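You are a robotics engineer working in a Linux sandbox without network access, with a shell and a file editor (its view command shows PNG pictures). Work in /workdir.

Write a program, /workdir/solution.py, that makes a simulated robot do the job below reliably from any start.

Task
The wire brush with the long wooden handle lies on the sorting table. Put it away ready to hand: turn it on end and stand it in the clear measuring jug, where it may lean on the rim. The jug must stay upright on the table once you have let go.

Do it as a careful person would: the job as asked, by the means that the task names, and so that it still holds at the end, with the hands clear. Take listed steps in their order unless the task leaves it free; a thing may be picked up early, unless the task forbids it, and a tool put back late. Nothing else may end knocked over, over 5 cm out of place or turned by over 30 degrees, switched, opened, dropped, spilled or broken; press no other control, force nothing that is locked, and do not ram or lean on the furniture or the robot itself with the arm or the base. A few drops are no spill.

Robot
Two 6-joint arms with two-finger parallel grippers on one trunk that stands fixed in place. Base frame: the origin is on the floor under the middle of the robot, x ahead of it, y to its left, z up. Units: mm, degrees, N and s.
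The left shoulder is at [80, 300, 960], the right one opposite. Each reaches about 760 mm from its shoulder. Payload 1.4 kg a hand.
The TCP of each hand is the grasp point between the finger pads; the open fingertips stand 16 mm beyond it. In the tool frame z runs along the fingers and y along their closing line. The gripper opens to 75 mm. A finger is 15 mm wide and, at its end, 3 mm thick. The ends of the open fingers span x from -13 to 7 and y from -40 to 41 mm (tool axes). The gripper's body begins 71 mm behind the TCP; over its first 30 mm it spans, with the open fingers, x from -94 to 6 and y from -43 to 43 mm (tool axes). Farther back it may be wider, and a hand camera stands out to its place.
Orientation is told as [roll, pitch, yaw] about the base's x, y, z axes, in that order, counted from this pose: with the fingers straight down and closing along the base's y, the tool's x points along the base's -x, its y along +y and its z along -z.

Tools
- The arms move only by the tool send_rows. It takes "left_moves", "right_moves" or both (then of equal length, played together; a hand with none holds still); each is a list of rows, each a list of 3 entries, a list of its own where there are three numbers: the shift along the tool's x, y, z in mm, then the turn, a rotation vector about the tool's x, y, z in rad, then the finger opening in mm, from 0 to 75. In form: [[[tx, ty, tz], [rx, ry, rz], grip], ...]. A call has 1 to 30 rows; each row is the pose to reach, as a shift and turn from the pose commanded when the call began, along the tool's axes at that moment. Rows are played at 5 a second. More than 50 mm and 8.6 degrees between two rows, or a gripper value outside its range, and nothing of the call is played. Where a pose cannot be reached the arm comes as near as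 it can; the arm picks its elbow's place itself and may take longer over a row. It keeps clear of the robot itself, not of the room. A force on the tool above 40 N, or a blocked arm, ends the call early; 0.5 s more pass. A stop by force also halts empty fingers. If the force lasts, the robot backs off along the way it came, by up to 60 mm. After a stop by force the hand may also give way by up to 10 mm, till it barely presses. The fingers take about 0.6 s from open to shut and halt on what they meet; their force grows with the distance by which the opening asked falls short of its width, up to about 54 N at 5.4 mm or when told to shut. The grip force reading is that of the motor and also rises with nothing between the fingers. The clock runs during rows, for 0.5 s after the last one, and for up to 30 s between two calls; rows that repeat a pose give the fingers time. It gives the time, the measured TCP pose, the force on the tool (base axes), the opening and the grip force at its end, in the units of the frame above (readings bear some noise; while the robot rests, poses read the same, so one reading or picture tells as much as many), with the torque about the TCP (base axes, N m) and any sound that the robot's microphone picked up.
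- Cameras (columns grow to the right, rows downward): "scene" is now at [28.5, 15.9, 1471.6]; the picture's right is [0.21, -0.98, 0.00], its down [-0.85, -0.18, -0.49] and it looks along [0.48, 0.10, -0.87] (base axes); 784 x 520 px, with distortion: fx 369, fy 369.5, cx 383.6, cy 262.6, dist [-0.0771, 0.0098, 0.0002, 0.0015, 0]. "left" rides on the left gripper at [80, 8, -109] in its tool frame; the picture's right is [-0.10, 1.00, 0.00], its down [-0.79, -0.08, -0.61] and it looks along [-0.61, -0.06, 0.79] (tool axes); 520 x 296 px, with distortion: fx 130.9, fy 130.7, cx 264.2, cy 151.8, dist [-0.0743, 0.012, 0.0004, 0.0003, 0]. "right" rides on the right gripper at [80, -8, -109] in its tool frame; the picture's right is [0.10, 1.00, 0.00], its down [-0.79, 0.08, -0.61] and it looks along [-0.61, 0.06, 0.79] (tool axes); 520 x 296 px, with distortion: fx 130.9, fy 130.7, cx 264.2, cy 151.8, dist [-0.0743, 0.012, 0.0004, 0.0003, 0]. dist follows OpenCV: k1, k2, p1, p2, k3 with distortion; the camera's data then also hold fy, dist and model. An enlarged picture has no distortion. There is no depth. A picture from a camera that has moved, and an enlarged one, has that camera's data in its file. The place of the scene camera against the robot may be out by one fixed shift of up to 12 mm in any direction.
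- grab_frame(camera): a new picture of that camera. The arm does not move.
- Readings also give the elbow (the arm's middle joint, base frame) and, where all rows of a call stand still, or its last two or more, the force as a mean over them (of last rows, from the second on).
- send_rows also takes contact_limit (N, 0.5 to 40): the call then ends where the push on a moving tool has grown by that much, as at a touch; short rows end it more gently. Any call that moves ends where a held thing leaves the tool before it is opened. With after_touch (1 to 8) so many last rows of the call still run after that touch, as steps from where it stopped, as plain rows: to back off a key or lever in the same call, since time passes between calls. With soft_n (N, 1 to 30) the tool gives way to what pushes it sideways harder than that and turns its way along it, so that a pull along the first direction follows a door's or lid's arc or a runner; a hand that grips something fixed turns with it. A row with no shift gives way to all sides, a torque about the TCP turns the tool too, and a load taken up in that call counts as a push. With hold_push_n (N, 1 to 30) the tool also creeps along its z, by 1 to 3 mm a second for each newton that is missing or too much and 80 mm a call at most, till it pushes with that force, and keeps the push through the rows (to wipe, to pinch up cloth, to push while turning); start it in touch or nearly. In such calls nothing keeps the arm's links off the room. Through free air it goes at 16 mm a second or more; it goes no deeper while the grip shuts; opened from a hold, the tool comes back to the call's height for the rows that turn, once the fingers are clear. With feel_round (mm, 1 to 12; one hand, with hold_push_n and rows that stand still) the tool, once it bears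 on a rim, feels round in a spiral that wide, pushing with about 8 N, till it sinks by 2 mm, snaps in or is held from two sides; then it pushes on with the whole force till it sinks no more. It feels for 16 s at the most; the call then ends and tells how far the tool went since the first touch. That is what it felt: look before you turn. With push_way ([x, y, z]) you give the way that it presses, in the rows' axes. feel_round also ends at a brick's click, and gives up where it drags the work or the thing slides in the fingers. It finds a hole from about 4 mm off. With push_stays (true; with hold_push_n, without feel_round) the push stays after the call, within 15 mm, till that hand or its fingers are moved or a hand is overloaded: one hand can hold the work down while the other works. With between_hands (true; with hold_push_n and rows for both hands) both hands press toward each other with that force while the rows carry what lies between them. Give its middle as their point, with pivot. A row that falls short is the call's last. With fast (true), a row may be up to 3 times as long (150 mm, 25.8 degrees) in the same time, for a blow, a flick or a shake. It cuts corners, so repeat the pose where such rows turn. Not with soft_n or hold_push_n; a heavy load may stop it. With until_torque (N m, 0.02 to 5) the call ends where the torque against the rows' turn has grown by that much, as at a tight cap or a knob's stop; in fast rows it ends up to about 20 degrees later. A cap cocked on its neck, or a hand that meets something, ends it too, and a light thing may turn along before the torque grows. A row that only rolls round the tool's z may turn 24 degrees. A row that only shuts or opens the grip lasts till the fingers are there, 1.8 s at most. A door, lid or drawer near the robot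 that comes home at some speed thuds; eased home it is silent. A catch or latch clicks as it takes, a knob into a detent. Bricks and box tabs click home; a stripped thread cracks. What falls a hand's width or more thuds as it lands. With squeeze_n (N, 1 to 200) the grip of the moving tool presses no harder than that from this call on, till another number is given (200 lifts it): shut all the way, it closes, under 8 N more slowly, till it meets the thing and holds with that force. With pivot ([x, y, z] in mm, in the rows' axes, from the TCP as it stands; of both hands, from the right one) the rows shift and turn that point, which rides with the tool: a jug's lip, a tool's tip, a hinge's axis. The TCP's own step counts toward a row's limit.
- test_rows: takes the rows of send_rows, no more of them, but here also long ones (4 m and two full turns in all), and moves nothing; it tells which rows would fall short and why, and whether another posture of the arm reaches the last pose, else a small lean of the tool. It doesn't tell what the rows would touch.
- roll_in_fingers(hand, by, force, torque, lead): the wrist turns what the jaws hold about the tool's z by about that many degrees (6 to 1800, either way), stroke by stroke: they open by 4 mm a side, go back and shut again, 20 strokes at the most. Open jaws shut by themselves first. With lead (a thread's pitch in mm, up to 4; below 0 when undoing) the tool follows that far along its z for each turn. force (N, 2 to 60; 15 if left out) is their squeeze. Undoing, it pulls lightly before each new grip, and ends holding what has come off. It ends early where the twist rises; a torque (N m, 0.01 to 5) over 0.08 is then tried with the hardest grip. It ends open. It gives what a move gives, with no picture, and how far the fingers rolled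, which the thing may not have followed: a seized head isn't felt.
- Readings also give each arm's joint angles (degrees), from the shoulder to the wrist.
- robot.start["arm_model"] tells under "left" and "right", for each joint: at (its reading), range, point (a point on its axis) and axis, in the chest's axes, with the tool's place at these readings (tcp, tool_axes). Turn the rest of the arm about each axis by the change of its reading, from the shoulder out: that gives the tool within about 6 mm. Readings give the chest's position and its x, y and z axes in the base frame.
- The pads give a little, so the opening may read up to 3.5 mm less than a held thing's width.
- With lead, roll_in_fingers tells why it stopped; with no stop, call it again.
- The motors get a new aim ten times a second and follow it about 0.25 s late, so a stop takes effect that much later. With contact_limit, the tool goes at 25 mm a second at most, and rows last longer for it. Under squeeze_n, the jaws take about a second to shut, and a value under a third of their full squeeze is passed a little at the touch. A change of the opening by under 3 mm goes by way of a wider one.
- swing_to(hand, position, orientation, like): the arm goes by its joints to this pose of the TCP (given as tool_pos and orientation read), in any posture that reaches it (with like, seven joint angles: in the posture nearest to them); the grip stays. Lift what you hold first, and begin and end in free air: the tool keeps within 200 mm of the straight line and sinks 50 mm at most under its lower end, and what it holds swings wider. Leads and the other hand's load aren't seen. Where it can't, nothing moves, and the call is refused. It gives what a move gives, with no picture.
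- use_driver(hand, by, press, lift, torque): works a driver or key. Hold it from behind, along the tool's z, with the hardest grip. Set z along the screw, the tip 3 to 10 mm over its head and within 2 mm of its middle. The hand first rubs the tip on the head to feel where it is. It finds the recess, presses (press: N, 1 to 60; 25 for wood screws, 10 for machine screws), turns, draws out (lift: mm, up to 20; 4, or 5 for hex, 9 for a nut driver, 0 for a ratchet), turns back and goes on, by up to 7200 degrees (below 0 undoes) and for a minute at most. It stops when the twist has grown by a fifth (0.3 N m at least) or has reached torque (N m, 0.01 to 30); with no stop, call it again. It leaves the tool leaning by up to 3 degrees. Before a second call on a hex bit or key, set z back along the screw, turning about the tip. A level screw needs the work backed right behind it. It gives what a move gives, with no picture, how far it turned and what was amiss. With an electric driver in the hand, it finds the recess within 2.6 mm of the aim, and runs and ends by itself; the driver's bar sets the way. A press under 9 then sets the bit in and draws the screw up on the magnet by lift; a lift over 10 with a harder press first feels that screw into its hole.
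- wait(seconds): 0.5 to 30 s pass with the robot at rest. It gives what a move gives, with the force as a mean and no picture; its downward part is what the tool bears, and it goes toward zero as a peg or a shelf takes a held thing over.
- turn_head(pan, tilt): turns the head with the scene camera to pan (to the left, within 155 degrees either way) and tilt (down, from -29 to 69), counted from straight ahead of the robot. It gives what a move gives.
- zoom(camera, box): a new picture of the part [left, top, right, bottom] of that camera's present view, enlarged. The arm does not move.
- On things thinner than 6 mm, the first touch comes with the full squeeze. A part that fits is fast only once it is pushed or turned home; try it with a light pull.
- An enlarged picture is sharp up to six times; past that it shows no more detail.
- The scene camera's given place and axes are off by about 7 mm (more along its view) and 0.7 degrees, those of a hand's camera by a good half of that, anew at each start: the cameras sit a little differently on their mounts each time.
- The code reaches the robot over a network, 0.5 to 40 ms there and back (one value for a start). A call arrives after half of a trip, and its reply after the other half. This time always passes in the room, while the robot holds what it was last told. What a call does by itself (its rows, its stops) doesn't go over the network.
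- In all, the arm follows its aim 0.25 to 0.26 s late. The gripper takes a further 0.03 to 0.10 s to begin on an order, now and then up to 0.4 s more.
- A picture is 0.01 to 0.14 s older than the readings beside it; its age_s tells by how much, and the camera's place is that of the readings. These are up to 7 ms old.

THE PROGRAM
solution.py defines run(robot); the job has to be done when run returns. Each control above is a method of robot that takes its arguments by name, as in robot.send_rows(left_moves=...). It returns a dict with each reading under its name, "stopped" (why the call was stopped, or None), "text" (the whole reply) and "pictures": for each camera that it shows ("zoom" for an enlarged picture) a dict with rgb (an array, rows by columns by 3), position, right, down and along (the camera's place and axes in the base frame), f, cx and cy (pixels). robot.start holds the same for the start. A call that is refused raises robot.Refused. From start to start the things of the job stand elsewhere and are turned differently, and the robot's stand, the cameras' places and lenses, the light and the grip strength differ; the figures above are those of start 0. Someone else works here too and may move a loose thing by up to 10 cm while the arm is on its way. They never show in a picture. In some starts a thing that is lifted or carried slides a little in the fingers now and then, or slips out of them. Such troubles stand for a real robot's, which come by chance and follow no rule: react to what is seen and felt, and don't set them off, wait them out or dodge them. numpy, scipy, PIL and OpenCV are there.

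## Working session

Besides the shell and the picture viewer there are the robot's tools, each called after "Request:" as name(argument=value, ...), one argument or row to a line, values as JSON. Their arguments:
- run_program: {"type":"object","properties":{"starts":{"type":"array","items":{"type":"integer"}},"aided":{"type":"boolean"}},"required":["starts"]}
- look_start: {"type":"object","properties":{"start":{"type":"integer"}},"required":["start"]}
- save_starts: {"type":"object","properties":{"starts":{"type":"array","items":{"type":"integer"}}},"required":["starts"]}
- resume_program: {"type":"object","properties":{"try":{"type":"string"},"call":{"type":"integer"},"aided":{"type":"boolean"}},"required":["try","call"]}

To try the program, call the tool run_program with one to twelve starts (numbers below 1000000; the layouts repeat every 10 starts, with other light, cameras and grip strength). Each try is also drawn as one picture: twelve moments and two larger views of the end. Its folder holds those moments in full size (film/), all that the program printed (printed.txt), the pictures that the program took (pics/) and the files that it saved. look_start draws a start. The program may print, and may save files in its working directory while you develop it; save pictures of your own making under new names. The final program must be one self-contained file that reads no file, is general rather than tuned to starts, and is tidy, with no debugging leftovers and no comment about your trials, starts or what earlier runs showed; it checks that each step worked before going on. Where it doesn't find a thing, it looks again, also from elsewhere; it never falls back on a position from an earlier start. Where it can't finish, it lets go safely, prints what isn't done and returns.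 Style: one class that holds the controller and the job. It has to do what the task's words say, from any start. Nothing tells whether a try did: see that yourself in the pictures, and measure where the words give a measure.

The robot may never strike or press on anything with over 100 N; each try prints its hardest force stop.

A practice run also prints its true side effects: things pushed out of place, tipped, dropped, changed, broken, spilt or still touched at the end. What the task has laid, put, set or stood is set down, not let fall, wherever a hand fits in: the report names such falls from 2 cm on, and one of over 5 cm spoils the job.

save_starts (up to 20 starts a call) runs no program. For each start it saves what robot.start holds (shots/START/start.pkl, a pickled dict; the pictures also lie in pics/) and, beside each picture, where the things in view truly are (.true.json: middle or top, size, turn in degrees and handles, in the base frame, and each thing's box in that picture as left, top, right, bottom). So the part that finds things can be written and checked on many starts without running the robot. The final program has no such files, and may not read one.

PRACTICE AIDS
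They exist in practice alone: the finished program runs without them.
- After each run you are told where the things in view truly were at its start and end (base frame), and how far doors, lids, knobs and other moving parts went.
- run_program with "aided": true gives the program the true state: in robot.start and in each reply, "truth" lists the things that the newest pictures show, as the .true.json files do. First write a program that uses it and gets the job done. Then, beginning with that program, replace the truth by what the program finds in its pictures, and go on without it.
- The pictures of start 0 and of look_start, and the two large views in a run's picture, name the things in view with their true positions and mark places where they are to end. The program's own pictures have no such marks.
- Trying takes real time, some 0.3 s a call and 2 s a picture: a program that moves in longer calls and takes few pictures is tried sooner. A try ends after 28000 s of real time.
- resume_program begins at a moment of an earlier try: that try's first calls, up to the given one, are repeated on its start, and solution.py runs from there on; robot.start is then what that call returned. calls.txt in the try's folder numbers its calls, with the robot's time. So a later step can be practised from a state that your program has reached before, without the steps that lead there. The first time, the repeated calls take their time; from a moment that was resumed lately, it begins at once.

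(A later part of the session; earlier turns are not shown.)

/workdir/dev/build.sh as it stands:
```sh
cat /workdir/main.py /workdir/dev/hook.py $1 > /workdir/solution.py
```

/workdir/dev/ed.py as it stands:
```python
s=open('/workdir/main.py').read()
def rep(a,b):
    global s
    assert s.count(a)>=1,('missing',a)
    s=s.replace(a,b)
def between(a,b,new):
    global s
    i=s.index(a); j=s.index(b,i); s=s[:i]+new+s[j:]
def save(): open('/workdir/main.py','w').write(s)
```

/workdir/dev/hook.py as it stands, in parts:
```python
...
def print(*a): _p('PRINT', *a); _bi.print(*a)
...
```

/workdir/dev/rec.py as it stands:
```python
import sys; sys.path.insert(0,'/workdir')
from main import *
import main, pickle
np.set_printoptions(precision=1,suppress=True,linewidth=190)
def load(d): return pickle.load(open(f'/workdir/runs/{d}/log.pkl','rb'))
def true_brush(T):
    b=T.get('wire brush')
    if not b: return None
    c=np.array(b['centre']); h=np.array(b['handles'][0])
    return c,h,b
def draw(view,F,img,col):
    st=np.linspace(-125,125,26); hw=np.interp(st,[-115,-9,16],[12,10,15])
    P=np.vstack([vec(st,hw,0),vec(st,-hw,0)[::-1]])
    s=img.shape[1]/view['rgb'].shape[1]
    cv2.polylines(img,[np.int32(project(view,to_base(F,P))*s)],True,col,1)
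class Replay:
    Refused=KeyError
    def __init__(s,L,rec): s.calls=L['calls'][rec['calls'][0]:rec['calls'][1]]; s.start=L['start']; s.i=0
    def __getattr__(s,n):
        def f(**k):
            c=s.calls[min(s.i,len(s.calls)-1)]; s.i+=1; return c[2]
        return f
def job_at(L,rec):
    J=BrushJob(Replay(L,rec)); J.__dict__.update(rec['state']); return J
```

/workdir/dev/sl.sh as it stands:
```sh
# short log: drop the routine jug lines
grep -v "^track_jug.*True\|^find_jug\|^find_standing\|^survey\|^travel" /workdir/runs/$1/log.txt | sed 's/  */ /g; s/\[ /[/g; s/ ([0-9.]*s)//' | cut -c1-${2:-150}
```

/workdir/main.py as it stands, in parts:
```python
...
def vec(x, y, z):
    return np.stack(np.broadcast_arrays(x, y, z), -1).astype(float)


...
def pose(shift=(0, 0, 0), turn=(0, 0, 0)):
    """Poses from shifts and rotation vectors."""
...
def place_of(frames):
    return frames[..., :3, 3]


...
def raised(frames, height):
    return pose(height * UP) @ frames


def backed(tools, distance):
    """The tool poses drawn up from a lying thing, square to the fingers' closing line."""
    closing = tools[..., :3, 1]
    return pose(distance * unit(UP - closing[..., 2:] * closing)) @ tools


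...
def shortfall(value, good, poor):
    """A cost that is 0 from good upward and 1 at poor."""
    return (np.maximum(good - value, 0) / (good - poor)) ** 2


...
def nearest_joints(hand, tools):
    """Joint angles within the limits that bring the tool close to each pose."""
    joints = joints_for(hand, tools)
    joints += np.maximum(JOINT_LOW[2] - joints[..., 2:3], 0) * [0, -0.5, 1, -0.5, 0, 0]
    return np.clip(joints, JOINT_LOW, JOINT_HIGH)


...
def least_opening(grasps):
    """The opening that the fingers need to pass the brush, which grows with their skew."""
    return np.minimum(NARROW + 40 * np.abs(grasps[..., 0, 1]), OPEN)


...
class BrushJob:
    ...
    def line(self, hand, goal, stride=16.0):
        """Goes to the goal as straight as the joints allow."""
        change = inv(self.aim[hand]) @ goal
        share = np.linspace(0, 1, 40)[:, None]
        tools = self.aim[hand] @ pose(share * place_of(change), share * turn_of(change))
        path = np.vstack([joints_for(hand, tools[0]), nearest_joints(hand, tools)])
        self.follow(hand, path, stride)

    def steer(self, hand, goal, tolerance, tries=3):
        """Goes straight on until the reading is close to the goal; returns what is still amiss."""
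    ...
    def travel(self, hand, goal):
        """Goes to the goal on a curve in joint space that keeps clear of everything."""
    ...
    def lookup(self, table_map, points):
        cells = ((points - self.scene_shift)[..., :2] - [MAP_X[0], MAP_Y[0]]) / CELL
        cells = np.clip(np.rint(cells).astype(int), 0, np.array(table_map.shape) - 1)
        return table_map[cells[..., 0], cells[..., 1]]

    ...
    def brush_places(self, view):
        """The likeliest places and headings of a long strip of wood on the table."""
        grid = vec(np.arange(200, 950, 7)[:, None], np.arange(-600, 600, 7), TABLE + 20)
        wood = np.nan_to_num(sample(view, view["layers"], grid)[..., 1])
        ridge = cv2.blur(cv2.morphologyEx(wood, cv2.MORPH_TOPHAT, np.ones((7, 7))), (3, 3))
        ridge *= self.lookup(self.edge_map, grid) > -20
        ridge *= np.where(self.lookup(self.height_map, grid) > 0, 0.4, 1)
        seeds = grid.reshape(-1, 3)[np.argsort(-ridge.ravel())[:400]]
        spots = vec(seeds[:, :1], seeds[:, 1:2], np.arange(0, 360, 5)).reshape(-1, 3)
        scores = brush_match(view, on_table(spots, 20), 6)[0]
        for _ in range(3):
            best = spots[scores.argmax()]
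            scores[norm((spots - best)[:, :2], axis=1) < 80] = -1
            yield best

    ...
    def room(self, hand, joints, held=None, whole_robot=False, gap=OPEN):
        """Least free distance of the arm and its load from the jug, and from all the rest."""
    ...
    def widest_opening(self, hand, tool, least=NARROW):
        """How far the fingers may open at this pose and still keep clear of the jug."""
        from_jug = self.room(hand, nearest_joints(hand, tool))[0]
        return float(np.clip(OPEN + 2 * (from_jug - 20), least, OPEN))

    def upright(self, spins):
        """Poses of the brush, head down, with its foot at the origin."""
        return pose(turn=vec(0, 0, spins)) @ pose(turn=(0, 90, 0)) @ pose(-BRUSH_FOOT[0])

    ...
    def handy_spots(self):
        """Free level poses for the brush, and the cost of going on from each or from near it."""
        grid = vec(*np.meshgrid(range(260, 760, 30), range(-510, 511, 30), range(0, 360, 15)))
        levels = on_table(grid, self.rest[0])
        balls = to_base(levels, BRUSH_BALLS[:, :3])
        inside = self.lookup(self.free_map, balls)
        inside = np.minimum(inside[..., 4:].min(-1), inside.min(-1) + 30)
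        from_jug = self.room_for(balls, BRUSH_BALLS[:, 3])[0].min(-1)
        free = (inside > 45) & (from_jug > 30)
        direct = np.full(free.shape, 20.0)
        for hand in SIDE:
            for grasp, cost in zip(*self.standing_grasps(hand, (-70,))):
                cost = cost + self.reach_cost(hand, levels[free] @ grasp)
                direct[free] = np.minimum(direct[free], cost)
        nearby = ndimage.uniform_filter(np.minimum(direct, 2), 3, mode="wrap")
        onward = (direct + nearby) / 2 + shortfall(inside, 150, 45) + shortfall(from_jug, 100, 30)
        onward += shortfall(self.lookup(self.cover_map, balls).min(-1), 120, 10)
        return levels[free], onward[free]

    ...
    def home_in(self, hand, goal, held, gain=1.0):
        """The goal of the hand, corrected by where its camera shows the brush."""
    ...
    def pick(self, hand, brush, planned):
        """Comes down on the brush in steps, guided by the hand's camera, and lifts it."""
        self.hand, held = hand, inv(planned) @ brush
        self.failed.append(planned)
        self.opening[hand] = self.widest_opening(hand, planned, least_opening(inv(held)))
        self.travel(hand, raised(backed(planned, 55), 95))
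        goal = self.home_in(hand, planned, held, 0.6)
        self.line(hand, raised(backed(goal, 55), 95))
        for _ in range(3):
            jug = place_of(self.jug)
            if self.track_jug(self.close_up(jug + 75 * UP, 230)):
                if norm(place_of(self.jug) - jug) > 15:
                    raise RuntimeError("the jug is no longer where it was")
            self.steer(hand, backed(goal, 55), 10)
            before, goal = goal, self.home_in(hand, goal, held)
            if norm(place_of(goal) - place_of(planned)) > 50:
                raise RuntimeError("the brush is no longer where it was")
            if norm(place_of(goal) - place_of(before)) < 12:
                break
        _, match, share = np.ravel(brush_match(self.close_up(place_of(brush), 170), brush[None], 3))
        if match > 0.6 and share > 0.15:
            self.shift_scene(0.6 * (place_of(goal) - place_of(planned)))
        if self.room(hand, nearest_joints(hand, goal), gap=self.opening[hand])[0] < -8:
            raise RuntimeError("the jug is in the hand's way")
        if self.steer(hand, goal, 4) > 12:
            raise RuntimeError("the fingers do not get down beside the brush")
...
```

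View /tmp/top.png

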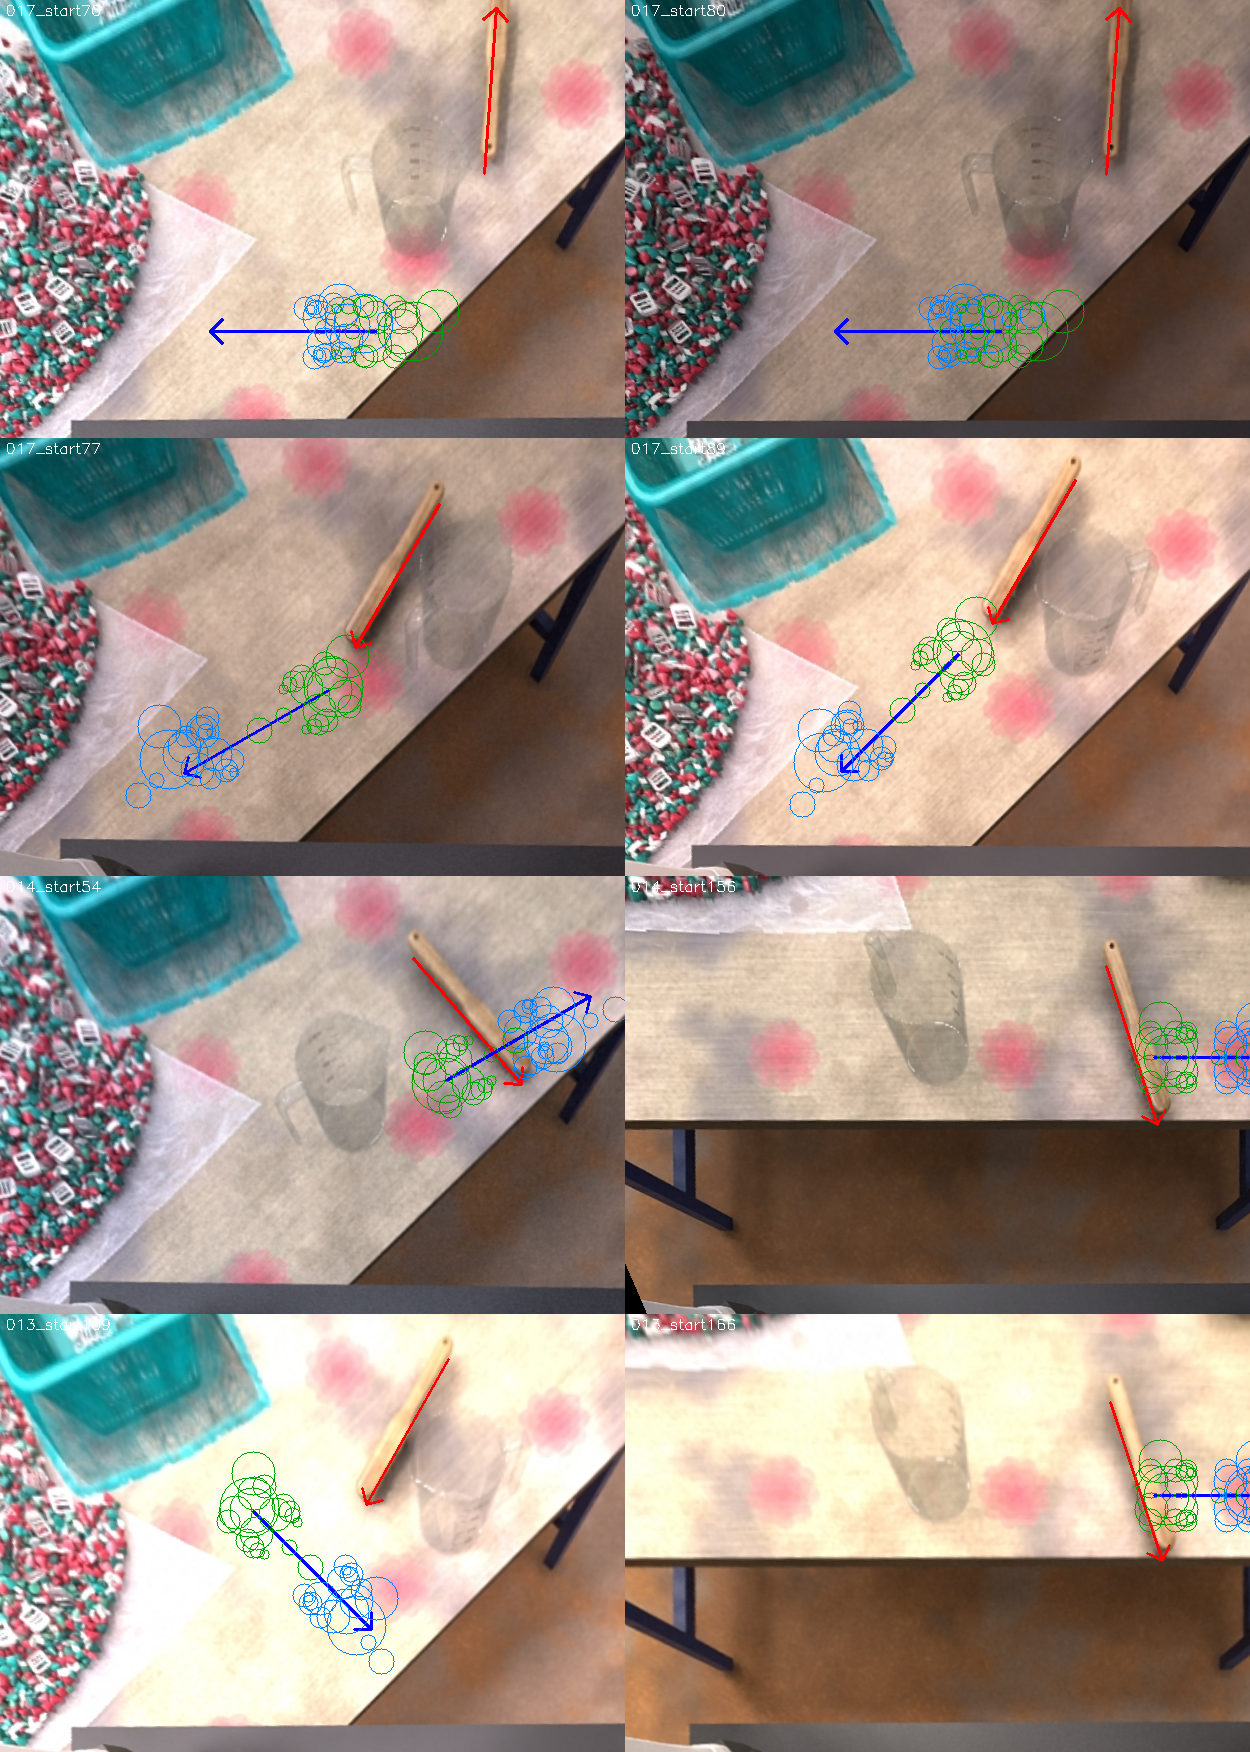

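```bash
cd /workdir/dev; cat > e3.py <<'E'
from ed import *
rep('''    def upright(self, spins):
''','''    def berth(self, hand, goal):
        """The sideways shift with which the hand passes the jug's rim well on its way down."""
        shifts = pose(vec(*np.meshgrid(range(-35, 36, 7), range(-35, 36, 7)), 0).reshape(-1, 3))
        way = shifts[:, None] @ raised(backed(goal, 55), np.array([[0], [30], [60], [95]]))
        joints = nearest_joints(hand, way)
        from_jug, from_rest = np.min(self.room(hand, joints, gap=self.opening[hand]), -1)
        cost = shortfall(from_jug, 45, 25) + shortfall(from_rest, 20, 8)
        return shifts[np.argmin(cost + norm(place_of(shifts), axis=1) / 30)]

    def upright(self, spins):
''')
between('''        self.travel(hand, raised(backed(planned, 55), 95))
''','''        for _ in range(3):
            jug = place''','''        berth = self.berth(hand, planned)
        self.travel(hand, berth @ raised(backed(planned, 55), 95))
        goal = self.home_in(hand, planned, held, 0.6)
        self.line(hand, berth @ raised(backed(goal, 55), 95))
''')
rep('''            self.steer(hand, backed(goal, 55), 10)
            before, goal = goal, self.home_in(hand, goal, held)
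''','''            below, berth = berth @ goal, pose()
            self.steer(hand, backed(below, 55), 10)
            goal = self.home_in(hand, goal, held)
''')
rep('''norm(place_of(goal) - place_of(before)) < 12''','''norm(place_of(goal) - place_of(below)) < 12''')
save()
E
python e3.py; cat > t_berth.py <<'E'
from rec import *
import glob
for d in sorted(glob.glob('/workdir/runs/01[4-7]_*')):
    run=d.split('/')[-1]
    L=load(run)
    for r in [r for r in L['rec'] if r['name']=='choose_grasp'][:3]:
        J=job_at(L,r); hand,grasp,_=r['out']; planned=r['args'][0]@grasp
        J.opening[hand]=J.widest_opening(hand,planned,least_opening(grasp))
        b=J.berth(hand,planned)
        way=raised(backed(planned,55),np.array([[0],[30],[60],[95]]))
        f=lambda w:J.room(hand,nearest_joints(hand,w),gap=J.opening[hand])[0]
        if f(way).min()<50: print(run,hand,round(J.opening[hand]),place_of(b),f(planned).round(),f(way),f(b@way))
E
python t_berth.py; sh sl.sh 014_start54 | sed -n '3,45p' | grep -v "^ #" 
```

```text
014_start103 right 72 [0. 0. 0.] 43.0 [42.9 45.6 59.6 84.8] [42.9 45.6 59.6 84.8]
014_start127 left 72 [0. 0. 0.] 28.0 [38.1 38.2 38.8 50.2] [38.1 38.2 38.8 50.2]
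014_start127 left 72 [0. 0. 0.] 30.0 [39.8 40.  40.1 51.2] [39.8 40.  40.1 51.2]
014_start159 left 72 [0. 0. 0.] 27.0 [38.8 43.7 48.1 57.3] [38.8 43.7 48.1 57.3]
014_start50 right 72 [0. 0. 0.] 30.0 [38.6 38.8 46.4 67.4] [38.6 38.8 46.4 67.4]
014_start51 right 72 [0. 0. 0.] 43.0 [49.3 66.2 75.4 81.8] [49.3 66.2 75.4 81.8]
014_start53 right 72 [0. 0. 0.] 47.0 [47.2 49.8 63.1 87.5] [47.2 49.8 63.1 87.5]
014_start57 left 72 [0. 0. 0.] 25.0 [35.5 35.6 36.3 48.1] [35.5 35.6 36.3 48.1]
015_start67 left 72 [0. 0. 0.] 26.0 [37.2 40.4 43.4 52.7] [37.2 40.4 43.4 52.7]
015_start67 left 72 [0. 0. 0.] 33.0 [43.2 43.2 44.7 54.4] [43.2 43.2 44.7 54.4]
015_start67 left 72 [0. 0. 0.] 23.0 [35.8 35.8 35.8 47.8] [35.8 35.8 35.8 47.8]
015_start69 left 72 [0. 0. 0.] 28.0 [37.2 44.1 46.4 52.7] [37.2 44.1 46.4 52.7]
015_start69 left 71 [14. 21.  0.] -2.0 [15.3 18.6 18.9 34. ] [40.2 42.8 40.2 48.5]
015_start69 right 71 [7. 0. 0.] -5.0 [ 5.   5.   5.5 24.9] [11.7 11.7  9.1 24.6]
016_start69 left 50 [0. 0. 0.] 13.0 [34.5 37.9 42.  53.9] [34.5 37.9 42.  53.9]
017_start70 right 72 [0. 0. 0.] 43.0 [43.3 43.5 52.5 73.5] [43.3 43.5 52.5 73.5]
017_start77 left 72 [0. 0. 0.] 27.0 [37.9 38.1 39.3 50.6] [37.9 38.1 39.3 50.6]
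017_start79 left 72 [0. 0. 0.] 25.0 [36.  41.7 46.2 54.5] [36.  41.7 46.2 54.5]
017_start79 left 56 [7. 7. 0.] 5.0 [27.7 31.8 35.1 44.9] [36.7 38.1 40.4 48.9]
017_start79 left 50 [7. 7. 0.] 10.0 [31.5 31.5 34.8 47.8] [41.1 41.1 44.  54.8]
017_start80 right 72 [0. 0. 0.] 43.0 [43.2 43.4 52.5 73.3] [43.2 43.4 52.5 73.3]
017_start87 left 72 [0. 0. 0.] 27.0 [38.  38.2 38.8 50.1] [38.  38.2 38.8 50.1]
017_start89 left 72 [0. 0. 0.] 27.0 [38.7 39.8 44.5 55.2] [38.7 39.8 44.5 55.2]
017_start90 right 72 [0. 0. 0.] 44.0 [44.3 44.5 53.1 73.9] [44.3 44.5 53.1 73.9]
017_start99 left 71 [7. 7. 0.] 20.0 [29.5 38.8 49.2 56.4] [39.2 46.6 56.3 62.7]
017_start99 left 50 [7. 7. 0.] 11.0 [32.6 36.  40.9 52.4] [42.4 45.3 49.3 59.6]
017_start99 right 50 [-35.  28.   0.] 9.0 [ 5.   4.2  1.4 16.7] [43.4 42.5 40.5 44.7]
find_lying_brush #6 [617.1 -98. ] -139 err c [7.1 -7. 0. ] h [7.7 -8.3 0. ] (33.0, 0.0) [0.95, 0.72, 0.64, 0.6]
choose_grasp #6 right at [100. 0. -6.] z [-7.7 0. -6.4] x [6.4 -0. -7.7] serves False q [10.1 46.2 111.3 -23.2 23. -20.9] room [134.7 15.5]
pick
brush_below #8 err c [-10.2 -0.3 -7.5] h [-9.9 -0.4 -12. ] [(0.82, 0.87, 0.89)]
brush_below #12 err c [-12. -10.6 -10.9] h [-11.5 -11.5 -12.7] [(0.84, 0.83, 1.0)]
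brush_in_fingers #17 [103.8 -0.1 9.2] turn [-5.2 -8.1 -0.4] was [100. 0. -6.] err c [-13.2 -10. -27.5] h [-13.2 -9.4 -38.7] (0.96, 0.84, 0.89)
lay_down
find_lying_brush #31 [278. 236.2] -80 err c [8. 1.2 0. ] h [9.2 1.1 0. ] (33.0, 0.0) [0.77, 0.52, 0.49, 0.47]
choose_grasp #31 left at [-70. 0. -6.] z [3.4 0. -9.4] x [9.4 -0. 3.4] serves True q [28.3 25.8 147.3 13.5 -18.9 -70.3] room [136.7 24.5]
pick
brush_below #33 err c [7.3 -5.5 9.7] h [7.7 -5.5 8.4] [(0.75, 0.76, 0.95)]
brush_below #37 err c [3.4 3.4 5.9] h [3.8 3.2 5.7] [(0.75, 0.82, 0.82)]
brush_in_fingers #42 [-69.4 -5.1 -9.6] turn [-1.6 -0.6 -0. ] was [-70. 0. -6.] err c [3.3 1.9 4.3] h [4.3 2.6 3. ] (0.75, 0.87, 0.43)
stand_in_jug
brush_in_fingers #44 [-63.6 -6. -4.5] turn [0.7 0.2 0. ] was [-69.4 -5.1 -9.6] err c [2.7 -9.2 11.8] h [1.3 -8.8 11.2] (0.8, 0.93, 0.43)
brush_in_hand #45 err c [4.8 -3.4 0.7] h [-0.3 -3.6 -0.2] [(0.83, 0.89, 0.64)] nominal err c [2.7 -9.2 11.8] h [0.3 -8.8 11.2]
```

```bash
cd /workdir/dev; cat > e4.py <<'E'
from ed import *
rep('''        onward += shortfall(self.lookup(self.cover_map, balls).min(-1), 120, 10)
''','''        onward += (shortfall(self.lookup(self.cover_map, balls).min(-1), 120, 10)
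                   + shortfall(self.lookup(self.edge_map, balls)[..., 4:].min(-1), 120, 50))
''')
save()
E
python e4.py; python spots.py 017_start70 017_start80 017_start77 017_start89 014_start54 008_start44 014_start156 013_start109; cd ..; sh dev/build.sh; awk 'length>100' main.py; python -m pyflakes main.py 2>/dev/null; cp main.py dev/main_v4.py
```

```text
017_start70 right False [320. 180.] 90 cost 1.22 then left True things: brush 57 hand 110 159 edge [ 68.8 175.5 273.6] jug 110
017_start80 right False [320. 180.] 90 cost 1.12 then left True things: brush 68 hand 116 165 edge [ 67.9 168.2 265.9] jug 107
017_start77 left False [380. 240.] 120 cost 0.56 then left True things: brush 108 hand -18 120 edge [136.2 169.7 212.6] jug 123
017_start89 left False [410. 210.] 135 cost 0.75 then left True things: brush 75 hand -28 62 edge [232.  226.6 253. ] jug 115
014_start54 right False [290. 210.] -75 cost 3.81 then left True things: brush 96 hand 127 -44 edge [280.1 159.4  90.5] jug 57
008_start44 right False [290. 210.] -75 cost 2.69 then left True things: brush 96 hand 131 -44 edge [280.1 159.4  90.5] jug 61
014_start156 right False [ 560. -330.] -90 cost 1.34 then right True things: brush 288 hand 196 220 edge [96. 96. 96.] jug 288
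013_start109 left False [410. 180.] -165 cost 0.83 then left True things: brush 97 hand 73 44 edge [311.2 198.1 118.1] jug 180
```

Request:
run_program(
  starts=[70,77,79,84,89,90,97,99],
  aided=true,
)

```text
start 70: the program ran to its end; ended at 129 s after 81 calls; force stops 0; side effects: none; picture: runs/018_start70/film.png
truly, at the start (base frame, mm): wire brush middle [711.0, -139.0, 740.0], turned -5.0 degrees; measuring jug middle [493.0, -4.0, 792.0], turned 86.0 degrees; buckle middle [419.0, 491.0, 744.0], turned -90.0 degrees; buckle middle [490.0, 486.0, 745.0], turned 72.0 degrees; buckle middle [383.0, 525.0, 751.0], turned -37.0 degrees; buckle middle [447.0, 525.0, 754.0], turned -46.0 degrees; buckle middle [323.0, 531.0, 740.0], turned -49.0 degrees; buckle middle [529.0, 524.0, 745.0], turned 98.0 degrees; buckle middle [355.0, 566.0, 762.0], turned 111.0 degrees; buckle middle [570.0, 494.0, 739.0], turned 106.0 degrees; buckle middle [492.0, 553.0, 752.0], turned 17.0 degrees; buckle middle [352.0, 591.0, 736.0], turned 53.0 degrees; buckle middle [419.0, 613.0, 775.0], turned 80.0 degrees; buckle middle [598.0, 528.0, 745.0], turned 173.0 degrees; buckle middle [548.0, 570.0, 746.0], turned 158.0 degrees; buckle middle [322.0, 604.0, 757.0], turned 17.0 degrees
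truly, at the end (base frame, mm): wire brush middle [502.0, 19.0, 851.0], turned -113.0 degrees; measuring jug middle [493.0, -4.0, 792.0], turned 86.0 degrees; buckle middle [355.0, 566.0, 762.0], turned 111.0 degrees; buckle middle [323.0, 531.0, 740.0], turned -49.0 degrees; buckle middle [383.0, 525.0, 751.0], turned -37.0 degrees; buckle middle [322.0, 604.0, 757.0], turned 17.0 degrees; buckle middle [362.0, 620.0, 773.0], turned 43.0 degrees; buckle middle [419.0, 491.0, 744.0], turned -90.0 degrees; buckle middle [322.0, 649.0, 767.0], turned -32.0 degrees; buckle middle [419.0, 613.0, 775.0], turned 80.0 degrees; buckle middle [382.0, 661.0, 784.0], turned 6.0 degrees; buckle middle [332.0, 691.0, 791.0], turned -129.0 degrees; buckle middle [447.0, 525.0, 754.0], turned -46.0 degrees; buckle middle [249.0, 641.0, 746.0], turned -134.0 degrees; buckle middle [286.0, 692.0, 772.0], turned 179.0 degrees; buckle middle [472.0, 609.0, 769.0], turned -75.0 degrees
Done: the brush stands in the upright jug.

start 77: the program ran to its end; ended at 226 s after 150 calls; force stops 0; side effects: none; picture: runs/018_start77/film.png
truly, at the start (base frame, mm): wire brush middle [604.0, 14.0, 740.0], turned 150.0 degrees; measuring jug middle [503.0, -71.0, 792.0], turned 133.0 degrees; buckle middle [419.0, 562.0, 744.0], turned -90.0 degrees; buckle middle [490.0, 556.0, 745.0], turned 72.0 degrees; buckle middle [383.0, 596.0, 751.0], turned -37.0 degrees; buckle middle [447.0, 595.0, 754.0], turned -46.0 degrees; buckle middle [323.0, 601.0, 740.0], turned -49.0 degrees; buckle middle [570.0, 564.0, 739.0], turned 106.0 degrees; buckle middle [529.0, 595.0, 745.0], turned 98.0 degrees; buckle middle [492.0, 624.0, 752.0], turned 17.0 degrees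; buckle middle [355.0, 637.0, 762.0], turned 111.0 degrees; buckle middle [598.0, 598.0, 745.0], turned 173.0 degrees; buckle middle [548.0, 640.0, 746.0], turned 158.0 degrees; buckle middle [419.0, 684.0, 775.0], turned 80.0 degrees; buckle middle [322.0, 675.0, 757.0], turned 17.0 degrees; buckle middle [472.0, 679.0, 769.0], turned -75.0 degrees
truly, at the end (base frame, mm): wire brush middle [519.0, -89.0, 856.0], turned 23.0 degrees; measuring jug middle [503.0, -71.0, 792.0], turned 133.0 degrees; buckle middle [383.0, 596.0, 751.0], turned -37.0 degrees; buckle middle [323.0, 601.0, 740.0], turned -49.0 degrees; buckle middle [355.0, 637.0, 762.0], turned 111.0 degrees; buckle middle [419.0, 562.0, 744.0], turned -90.0 degrees; buckle middle [447.0, 595.0, 754.0], turned -46.0 degrees; buckle middle [322.0, 675.0, 757.0], turned 17.0 degrees; buckle middle [362.0, 691.0, 773.0], turned 43.0 degrees; buckle middle [419.0, 684.0, 775.0], turned 80.0 degrees; buckle middle [490.0, 556.0, 745.0], turned 72.0 degrees; buckle middle [422.0, 653.0, 746.0], turned 57.0 degrees; buckle middle [322.0, 720.0, 767.0], turned -32.0 degrees; buckle middle [382.0, 731.0, 784.0], turned 6.0 degrees; buckle middle [401.0, 695.0, 750.0], turned 126.0 degrees; buckle middle [492.0, 624.0, 752.0], turned 17.0 degrees
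Setback: the brush slipped out of the fingers.
Setback: the fingers do not get down beside the brush.
Setback: the brush slipped out of the fingers.
Done: the brush stands in the upright jug.

start 79: the program ran to its end; ended at 134 s after 88 calls; force stops 0; side effects: none; picture: runs/018_start79/film.png
truly, at the start (base frame, mm): wire brush middle [646.0, -1.0, 740.0], turned 150.0 degrees; measuring jug middle [511.0, -87.0, 792.0], turned -71.0 degrees; buckle middle [384.0, 527.0, 744.0], turned -90.0 degrees; buckle middle [455.0, 521.0, 745.0], turned 72.0 degrees; buckle middle [411.0, 560.0, 754.0], turned -46.0 degrees; buckle middle [348.0, 560.0, 751.0], turned -37.0 degrees; buckle middle [534.0, 529.0, 739.0], turned 106.0 degrees; buckle middle [494.0, 559.0, 745.0], turned 98.0 degrees; buckle middle [456.0, 588.0, 752.0], turned 17.0 degrees; buckle middle [287.0, 566.0, 740.0], turned -49.0 degrees; buckle middle [320.0, 601.0, 762.0], turned 111.0 degrees; buckle middle [562.0, 563.0, 745.0], turned 173.0 degrees; buckle middle [512.0, 605.0, 746.0], turned 158.0 degrees; buckle middle [437.0, 644.0, 769.0], turned -75.0 degrees; buckle middle [383.0, 648.0, 775.0], turned 80.0 degrees; buckle middle [317.0, 626.0, 736.0], turned 53.0 degrees
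truly, at the end (base frame, mm): wire brush middle [514.0, -80.0, 856.0], turned 96.0 degrees; measuring jug middle [511.0, -87.0, 792.0], turned -71.0 degrees; buckle middle [348.0, 560.0, 751.0], turned -37.0 degrees; buckle middle [320.0, 601.0, 762.0], turned 111.0 degrees; buckle middle [287.0, 566.0, 740.0], turned -49.0 degrees; buckle middle [384.0, 527.0, 744.0], turned -90.0 degrees; buckle middle [411.0, 560.0, 754.0], turned -46.0 degrees; buckle middle [327.0, 655.0, 773.0], turned 43.0 degrees; buckle middle [286.0, 640.0, 757.0], turned 17.0 degrees; buckle middle [383.0, 648.0, 775.0], turned 80.0 degrees; buckle middle [386.0, 618.0, 746.0], turned 57.0 degrees; buckle middle [455.0, 521.0, 745.0], turned 72.0 degrees; buckle middle [347.0, 696.0, 784.0], turned 6.0 degrees; buckle middle [287.0, 684.0, 767.0], turned -32.0 degrees; buckle middle [365.0, 659.0, 750.0], turned 126.0 degrees; buckle middle [456.0, 588.0, 752.0], turned 17.0 degrees
Setback: the brush is no longer where it was.
Done: the brush stands in the upright jug.

start 84: the program ran to its end; ended at 206 s after 131 calls; force stops 0; side effects: none; picture: runs/018_start84/film.png
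truly, at the start (base frame, mm): wire brush middle [610.0, -91.0, 740.0], turned -138.0 degrees; measuring jug middle [441.0, 99.0, 792.0], turned 121.0 degrees; buckle middle [419.0, 491.0, 744.0], turned -90.0 degrees; buckle middle [490.0, 486.0, 745.0], turned 72.0 degrees; buckle middle [383.0, 525.0, 751.0], turned -37.0 degrees; buckle middle [447.0, 525.0, 754.0], turned -46.0 degrees; buckle middle [323.0, 531.0, 740.0], turned -49.0 degrees; buckle middle [529.0, 524.0, 745.0], turned 98.0 degrees; buckle middle [355.0, 566.0, 762.0], turned 111.0 degrees; buckle middle [570.0, 494.0, 739.0], turned 106.0 degrees; buckle middle [492.0, 553.0, 752.0], turned 17.0 degrees; buckle middle [419.0, 613.0, 775.0], turned 80.0 degrees; buckle middle [598.0, 528.0, 745.0], turned 173.0 degrees; buckle middle [548.0, 570.0, 746.0], turned 158.0 degrees; buckle middle [322.0, 604.0, 757.0], turned 17.0 degrees; buckle middle [472.0, 609.0, 769.0], turned -75.0 degrees
truly, at the end (base frame, mm): wire brush middle [461.0, 77.0, 856.0], turned 151.0 degrees; measuring jug middle [441.0, 99.0, 792.0], turned 121.0 degrees; buckle middle [351.0, 569.0, 756.0], turned 110.0 degrees; buckle middle [322.0, 530.0, 738.0], turned -51.0 degrees; buckle middle [386.0, 521.0, 747.0], turned -42.0 degrees; buckle middle [322.0, 606.0, 755.0], turned 22.0 degrees; buckle middle [360.0, 619.0, 761.0], turned 59.0 degrees; buckle middle [323.0, 648.0, 763.0], turned -28.0 degrees; buckle middle [424.0, 492.0, 738.0], turned -89.0 degrees; buckle middle [420.0, 609.0, 768.0], turned 80.0 degrees; buckle middle [446.0, 525.0, 752.0], turned -47.0 degrees; buckle middle [381.0, 661.0, 775.0], turned 11.0 degrees; buckle middle [249.0, 640.0, 742.0], turned -135.0 degrees; buckle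 middle [327.0, 694.0, 779.0], turned -139.0 degrees; buckle middle [286.0, 690.0, 766.0], turned 175.0 degrees; buckle middle [474.0, 611.0, 764.0], turned -82.0 degrees
Setback: the brush slipped out of the fingers.
Setback: the jug is no longer where it was.
Done: the brush stands in the upright jug.

start 89: the program ran to its end; ended at 493 s after 343 calls; force stops 1, the hardest at 40 N; side effects: none; picture: runs/018_start89/film.png
truly, at the start (base frame, mm): wire brush middle [646.0, -1.0, 740.0], turned 150.0 degrees; measuring jug middle [511.0, -87.0, 792.0], turned -71.0 degrees; buckle middle [384.0, 527.0, 744.0], turned -90.0 degrees; buckle middle [455.0, 521.0, 745.0], turned 72.0 degrees; buckle middle [411.0, 560.0, 754.0], turned -46.0 degrees; buckle middle [348.0, 560.0, 751.0], turned -37.0 degrees; buckle middle [534.0, 529.0, 739.0], turned 106.0 degrees; buckle middle [494.0, 559.0, 745.0], turned 98.0 degrees; buckle middle [456.0, 588.0, 752.0], turned 17.0 degrees; buckle middle [287.0, 566.0, 740.0], turned -49.0 degrees; buckle middle [320.0, 601.0, 762.0], turned 111.0 degrees; buckle middle [562.0, 563.0, 745.0], turned 173.0 degrees; buckle middle [512.0, 605.0, 746.0], turned 158.0 degrees; buckle middle [437.0, 644.0, 769.0], turned -75.0 degrees; buckle middle [383.0, 648.0, 775.0], turned 80.0 degrees; buckle middle [317.0, 626.0, 736.0], turned 53.0 degrees
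truly, at the end (base frame, mm): wire brush middle [594.0, -30.0, 738.0], turned 160.0 degrees; measuring jug middle [511.0, -87.0, 792.0], turned -71.0 degrees; buckle middle [348.0, 560.0, 751.0], turned -37.0 degrees; buckle middle [320.0, 601.0, 762.0], turned 111.0 degrees; buckle middle [287.0, 566.0, 740.0], turned -49.0 degrees; buckle middle [384.0, 527.0, 744.0], turned -90.0 degrees; buckle middle [411.0, 560.0, 754.0], turned -46.0 degrees; buckle middle [327.0, 655.0, 773.0], turned 43.0 degrees; buckle middle [286.0, 640.0, 757.0], turned 17.0 degrees; buckle middle [383.0, 648.0, 775.0], turned 80.0 degrees; buckle middle [386.0, 618.0, 746.0], turned 57.0 degrees; buckle middle [455.0, 521.0, 745.0], turned 72.0 degrees; buckle middle [347.0, 696.0, 784.0], turned 6.0 degrees; buckle middle [287.0, 684.0, 767.0], turned -32.0 degrees; buckle middle [365.0, 659.0, 750.0], turned 126.0 degrees; buckle middle [456.0, 588.0, 752.0], turned 17.0 degrees
Setback: the brush slipped out of the fingers.
Setback: the fingers do not get down beside the brush.
Setback: the fingers do not get down beside the brush.
Setback: the fingers do not get down beside the brush.
Setback: the fingers do not get down beside the brush.
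Setback: the fingers do not get down beside the brush.
Setback: the fingers do not get down beside the brush.
Setback: the fingers do not get down beside the brush.
Setback: the fingers do not get down beside the brush.
Setback: the fingers do not get down beside the brush.
Setback: the fingers do not get down beside the brush.
Setback: the fingers do not get down beside the brush.
Setback: the left arm was stopped.
Setback: the fingers do not get down beside the brush.
Not done: the brush was not seen standing in the jug.

start 90: the program ran to its end; ended at 134 s after 92 calls; force stops 0; side effects: none; picture: runs/018_start90/film.png
truly, at the start (base frame, mm): wire brush middle [711.0, -139.0, 740.0], turned -5.0 degrees; measuring jug middle [493.0, -4.0, 792.0], turned 86.0 degrees; buckle middle [419.0, 491.0, 744.0], turned -90.0 degrees; buckle middle [490.0, 486.0, 745.0], turned 72.0 degrees; buckle middle [383.0, 525.0, 751.0], turned -37.0 degrees; buckle middle [447.0, 525.0, 754.0], turned -46.0 degrees; buckle middle [323.0, 531.0, 740.0], turned -49.0 degrees; buckle middle [355.0, 566.0, 762.0], turned 111.0 degrees; buckle middle [529.0, 524.0, 745.0], turned 98.0 degrees; buckle middle [570.0, 494.0, 739.0], turned 106.0 degrees; buckle middle [492.0, 553.0, 752.0], turned 17.0 degrees; buckle middle [422.0, 583.0, 746.0], turned 57.0 degrees; buckle middle [419.0, 613.0, 775.0], turned 80.0 degrees; buckle middle [598.0, 528.0, 745.0], turned 173.0 degrees; buckle middle [322.0, 604.0, 757.0], turned 17.0 degrees; buckle middle [548.0, 570.0, 746.0], turned 158.0 degrees
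truly, at the end (base frame, mm): wire brush middle [495.0, -29.0, 856.0], turned 139.0 degrees; measuring jug middle [493.0, -4.0, 792.0], turned 86.0 degrees; buckle middle [355.0, 566.0, 762.0], turned 111.0 degrees; buckle middle [323.0, 531.0, 740.0], turned -49.0 degrees; buckle middle [383.0, 525.0, 751.0], turned -37.0 degrees; buckle middle [322.0, 604.0, 757.0], turned 17.0 degrees; buckle middle [362.0, 620.0, 773.0], turned 43.0 degrees; buckle middle [419.0, 491.0, 744.0], turned -90.0 degrees; buckle middle [322.0, 649.0, 767.0], turned -32.0 degrees; buckle middle [419.0, 613.0, 775.0], turned 80.0 degrees; buckle middle [382.0, 661.0, 784.0], turned 6.0 degrees; buckle middle [447.0, 525.0, 754.0], turned -46.0 degrees; buckle middle [332.0, 691.0, 791.0], turned -129.0 degrees; buckle middle [249.0, 641.0, 746.0], turned -134.0 degrees; buckle middle [286.0, 692.0, 772.0], turned 179.0 degrees; buckle middle [472.0, 609.0, 769.0], turned -75.0 degrees
Done: the brush stands in the upright jug.

start 97: the program ran to its end; ended at 242 s after 172 calls; force stops 0; side effects: none; picture: runs/018_start97/film.png
truly, at the start (base frame, mm): wire brush middle [604.0, 14.0, 740.0], turned 150.0 degrees; measuring jug middle [503.0, -71.0, 792.0], turned 133.0 degrees; buckle middle [419.0, 562.0, 744.0], turned -90.0 degrees; buckle middle [490.0, 556.0, 745.0], turned 72.0 degrees; buckle middle [383.0, 596.0, 751.0], turned -37.0 degrees; buckle middle [447.0, 595.0, 754.0], turned -46.0 degrees; buckle middle [323.0, 601.0, 740.0], turned -49.0 degrees; buckle middle [570.0, 564.0, 739.0], turned 106.0 degrees; buckle middle [529.0, 595.0, 745.0], turned 98.0 degrees; buckle middle [492.0, 624.0, 752.0], turned 17.0 degrees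; buckle middle [355.0, 637.0, 762.0], turned 111.0 degrees; buckle middle [598.0, 598.0, 745.0], turned 173.0 degrees; buckle middle [548.0, 640.0, 746.0], turned 158.0 degrees; buckle middle [419.0, 684.0, 775.0], turned 80.0 degrees; buckle middle [322.0, 675.0, 757.0], turned 17.0 degrees; buckle middle [472.0, 679.0, 769.0], turned -75.0 degrees
truly, at the end (base frame, mm): wire brush middle [522.0, -92.0, 856.0], turned 102.0 degrees; measuring jug middle [502.0, -73.0, 792.0], turned 134.0 degrees; buckle middle [383.0, 596.0, 751.0], turned -37.0 degrees; buckle middle [323.0, 601.0, 740.0], turned -49.0 degrees; buckle middle [355.0, 637.0, 762.0], turned 111.0 degrees; buckle middle [419.0, 562.0, 744.0], turned -90.0 degrees; buckle middle [447.0, 595.0, 754.0], turned -46.0 degrees; buckle middle [322.0, 675.0, 757.0], turned 17.0 degrees; buckle middle [362.0, 691.0, 773.0], turned 43.0 degrees; buckle middle [419.0, 684.0, 775.0], turned 80.0 degrees; buckle middle [490.0, 556.0, 745.0], turned 72.0 degrees; buckle middle [422.0, 653.0, 746.0], turned 57.0 degrees; buckle middle [322.0, 720.0, 767.0], turned -32.0 degrees; buckle middle [382.0, 731.0, 784.0], turned 6.0 degrees; buckle middle [492.0, 624.0, 752.0], turned 17.0 degrees; buckle middle [401.0, 695.0, 750.0], turned 126.0 degrees
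Setback: the brush is no longer where it was.
Setback: the fingers do not get down beside the brush.
Setback: the fingers do not get down beside the brush.
Setback: the fingers do not get down beside the brush.
Done: the brush stands in the upright jug.

start 99: the program ran to its end; ended at 115 s after 77 calls; force stops 0; side effects: none; picture: runs/018_start99/film.png
truly, at the start (base frame, mm): wire brush middle [646.0, -1.0, 740.0], turned 150.0 degrees; measuring jug middle [511.0, -87.0, 792.0], turned -71.0 degrees; buckle middle [384.0, 527.0, 744.0], turned -90.0 degrees; buckle middle [455.0, 521.0, 745.0], turned 72.0 degrees; buckle middle [411.0, 560.0, 754.0], turned -46.0 degrees; buckle middle [348.0, 560.0, 751.0], turned -37.0 degrees; buckle middle [534.0, 529.0, 739.0], turned 106.0 degrees; buckle middle [494.0, 559.0, 745.0], turned 98.0 degrees; buckle middle [456.0, 588.0, 752.0], turned 17.0 degrees; buckle middle [287.0, 566.0, 740.0], turned -49.0 degrees; buckle middle [320.0, 601.0, 762.0], turned 111.0 degrees; buckle middle [562.0, 563.0, 745.0], turned 173.0 degrees; buckle middle [512.0, 605.0, 746.0], turned 158.0 degrees; buckle middle [437.0, 644.0, 769.0], turned -75.0 degrees; buckle middle [383.0, 648.0, 775.0], turned 80.0 degrees; buckle middle [317.0, 626.0, 736.0], turned 53.0 degrees
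truly, at the end (base frame, mm): wire brush middle [513.0, -91.0, 856.0], turned 95.0 degrees; measuring jug middle [511.0, -87.0, 792.0], turned -71.0 degrees; buckle middle [348.0, 560.0, 751.0], turned -37.0 degrees; buckle middle [320.0, 601.0, 762.0], turned 111.0 degrees; buckle middle [384.0, 527.0, 744.0], turned -90.0 degrees; buckle middle [287.0, 566.0, 740.0], turned -49.0 degrees; buckle middle [411.0, 560.0, 754.0], turned -46.0 degrees; buckle middle [327.0, 655.0, 773.0], turned 43.0 degrees; buckle middle [286.0, 640.0, 757.0], turned 17.0 degrees; buckle middle [383.0, 648.0, 775.0], turned 80.0 degrees; buckle middle [455.0, 521.0, 745.0], turned 72.0 degrees; buckle middle [347.0, 696.0, 784.0], turned 6.0 degrees; buckle middle [287.0, 684.0, 767.0], turned -32.0 degrees; buckle middle [456.0, 588.0, 752.0], turned 17.0 degrees; buckle middle [437.0, 644.0, 769.0], turned -75.0 degrees; buckle middle [297.0, 726.0, 791.0], turned -129.0 degrees
Done: the brush stands in the upright jug.
```

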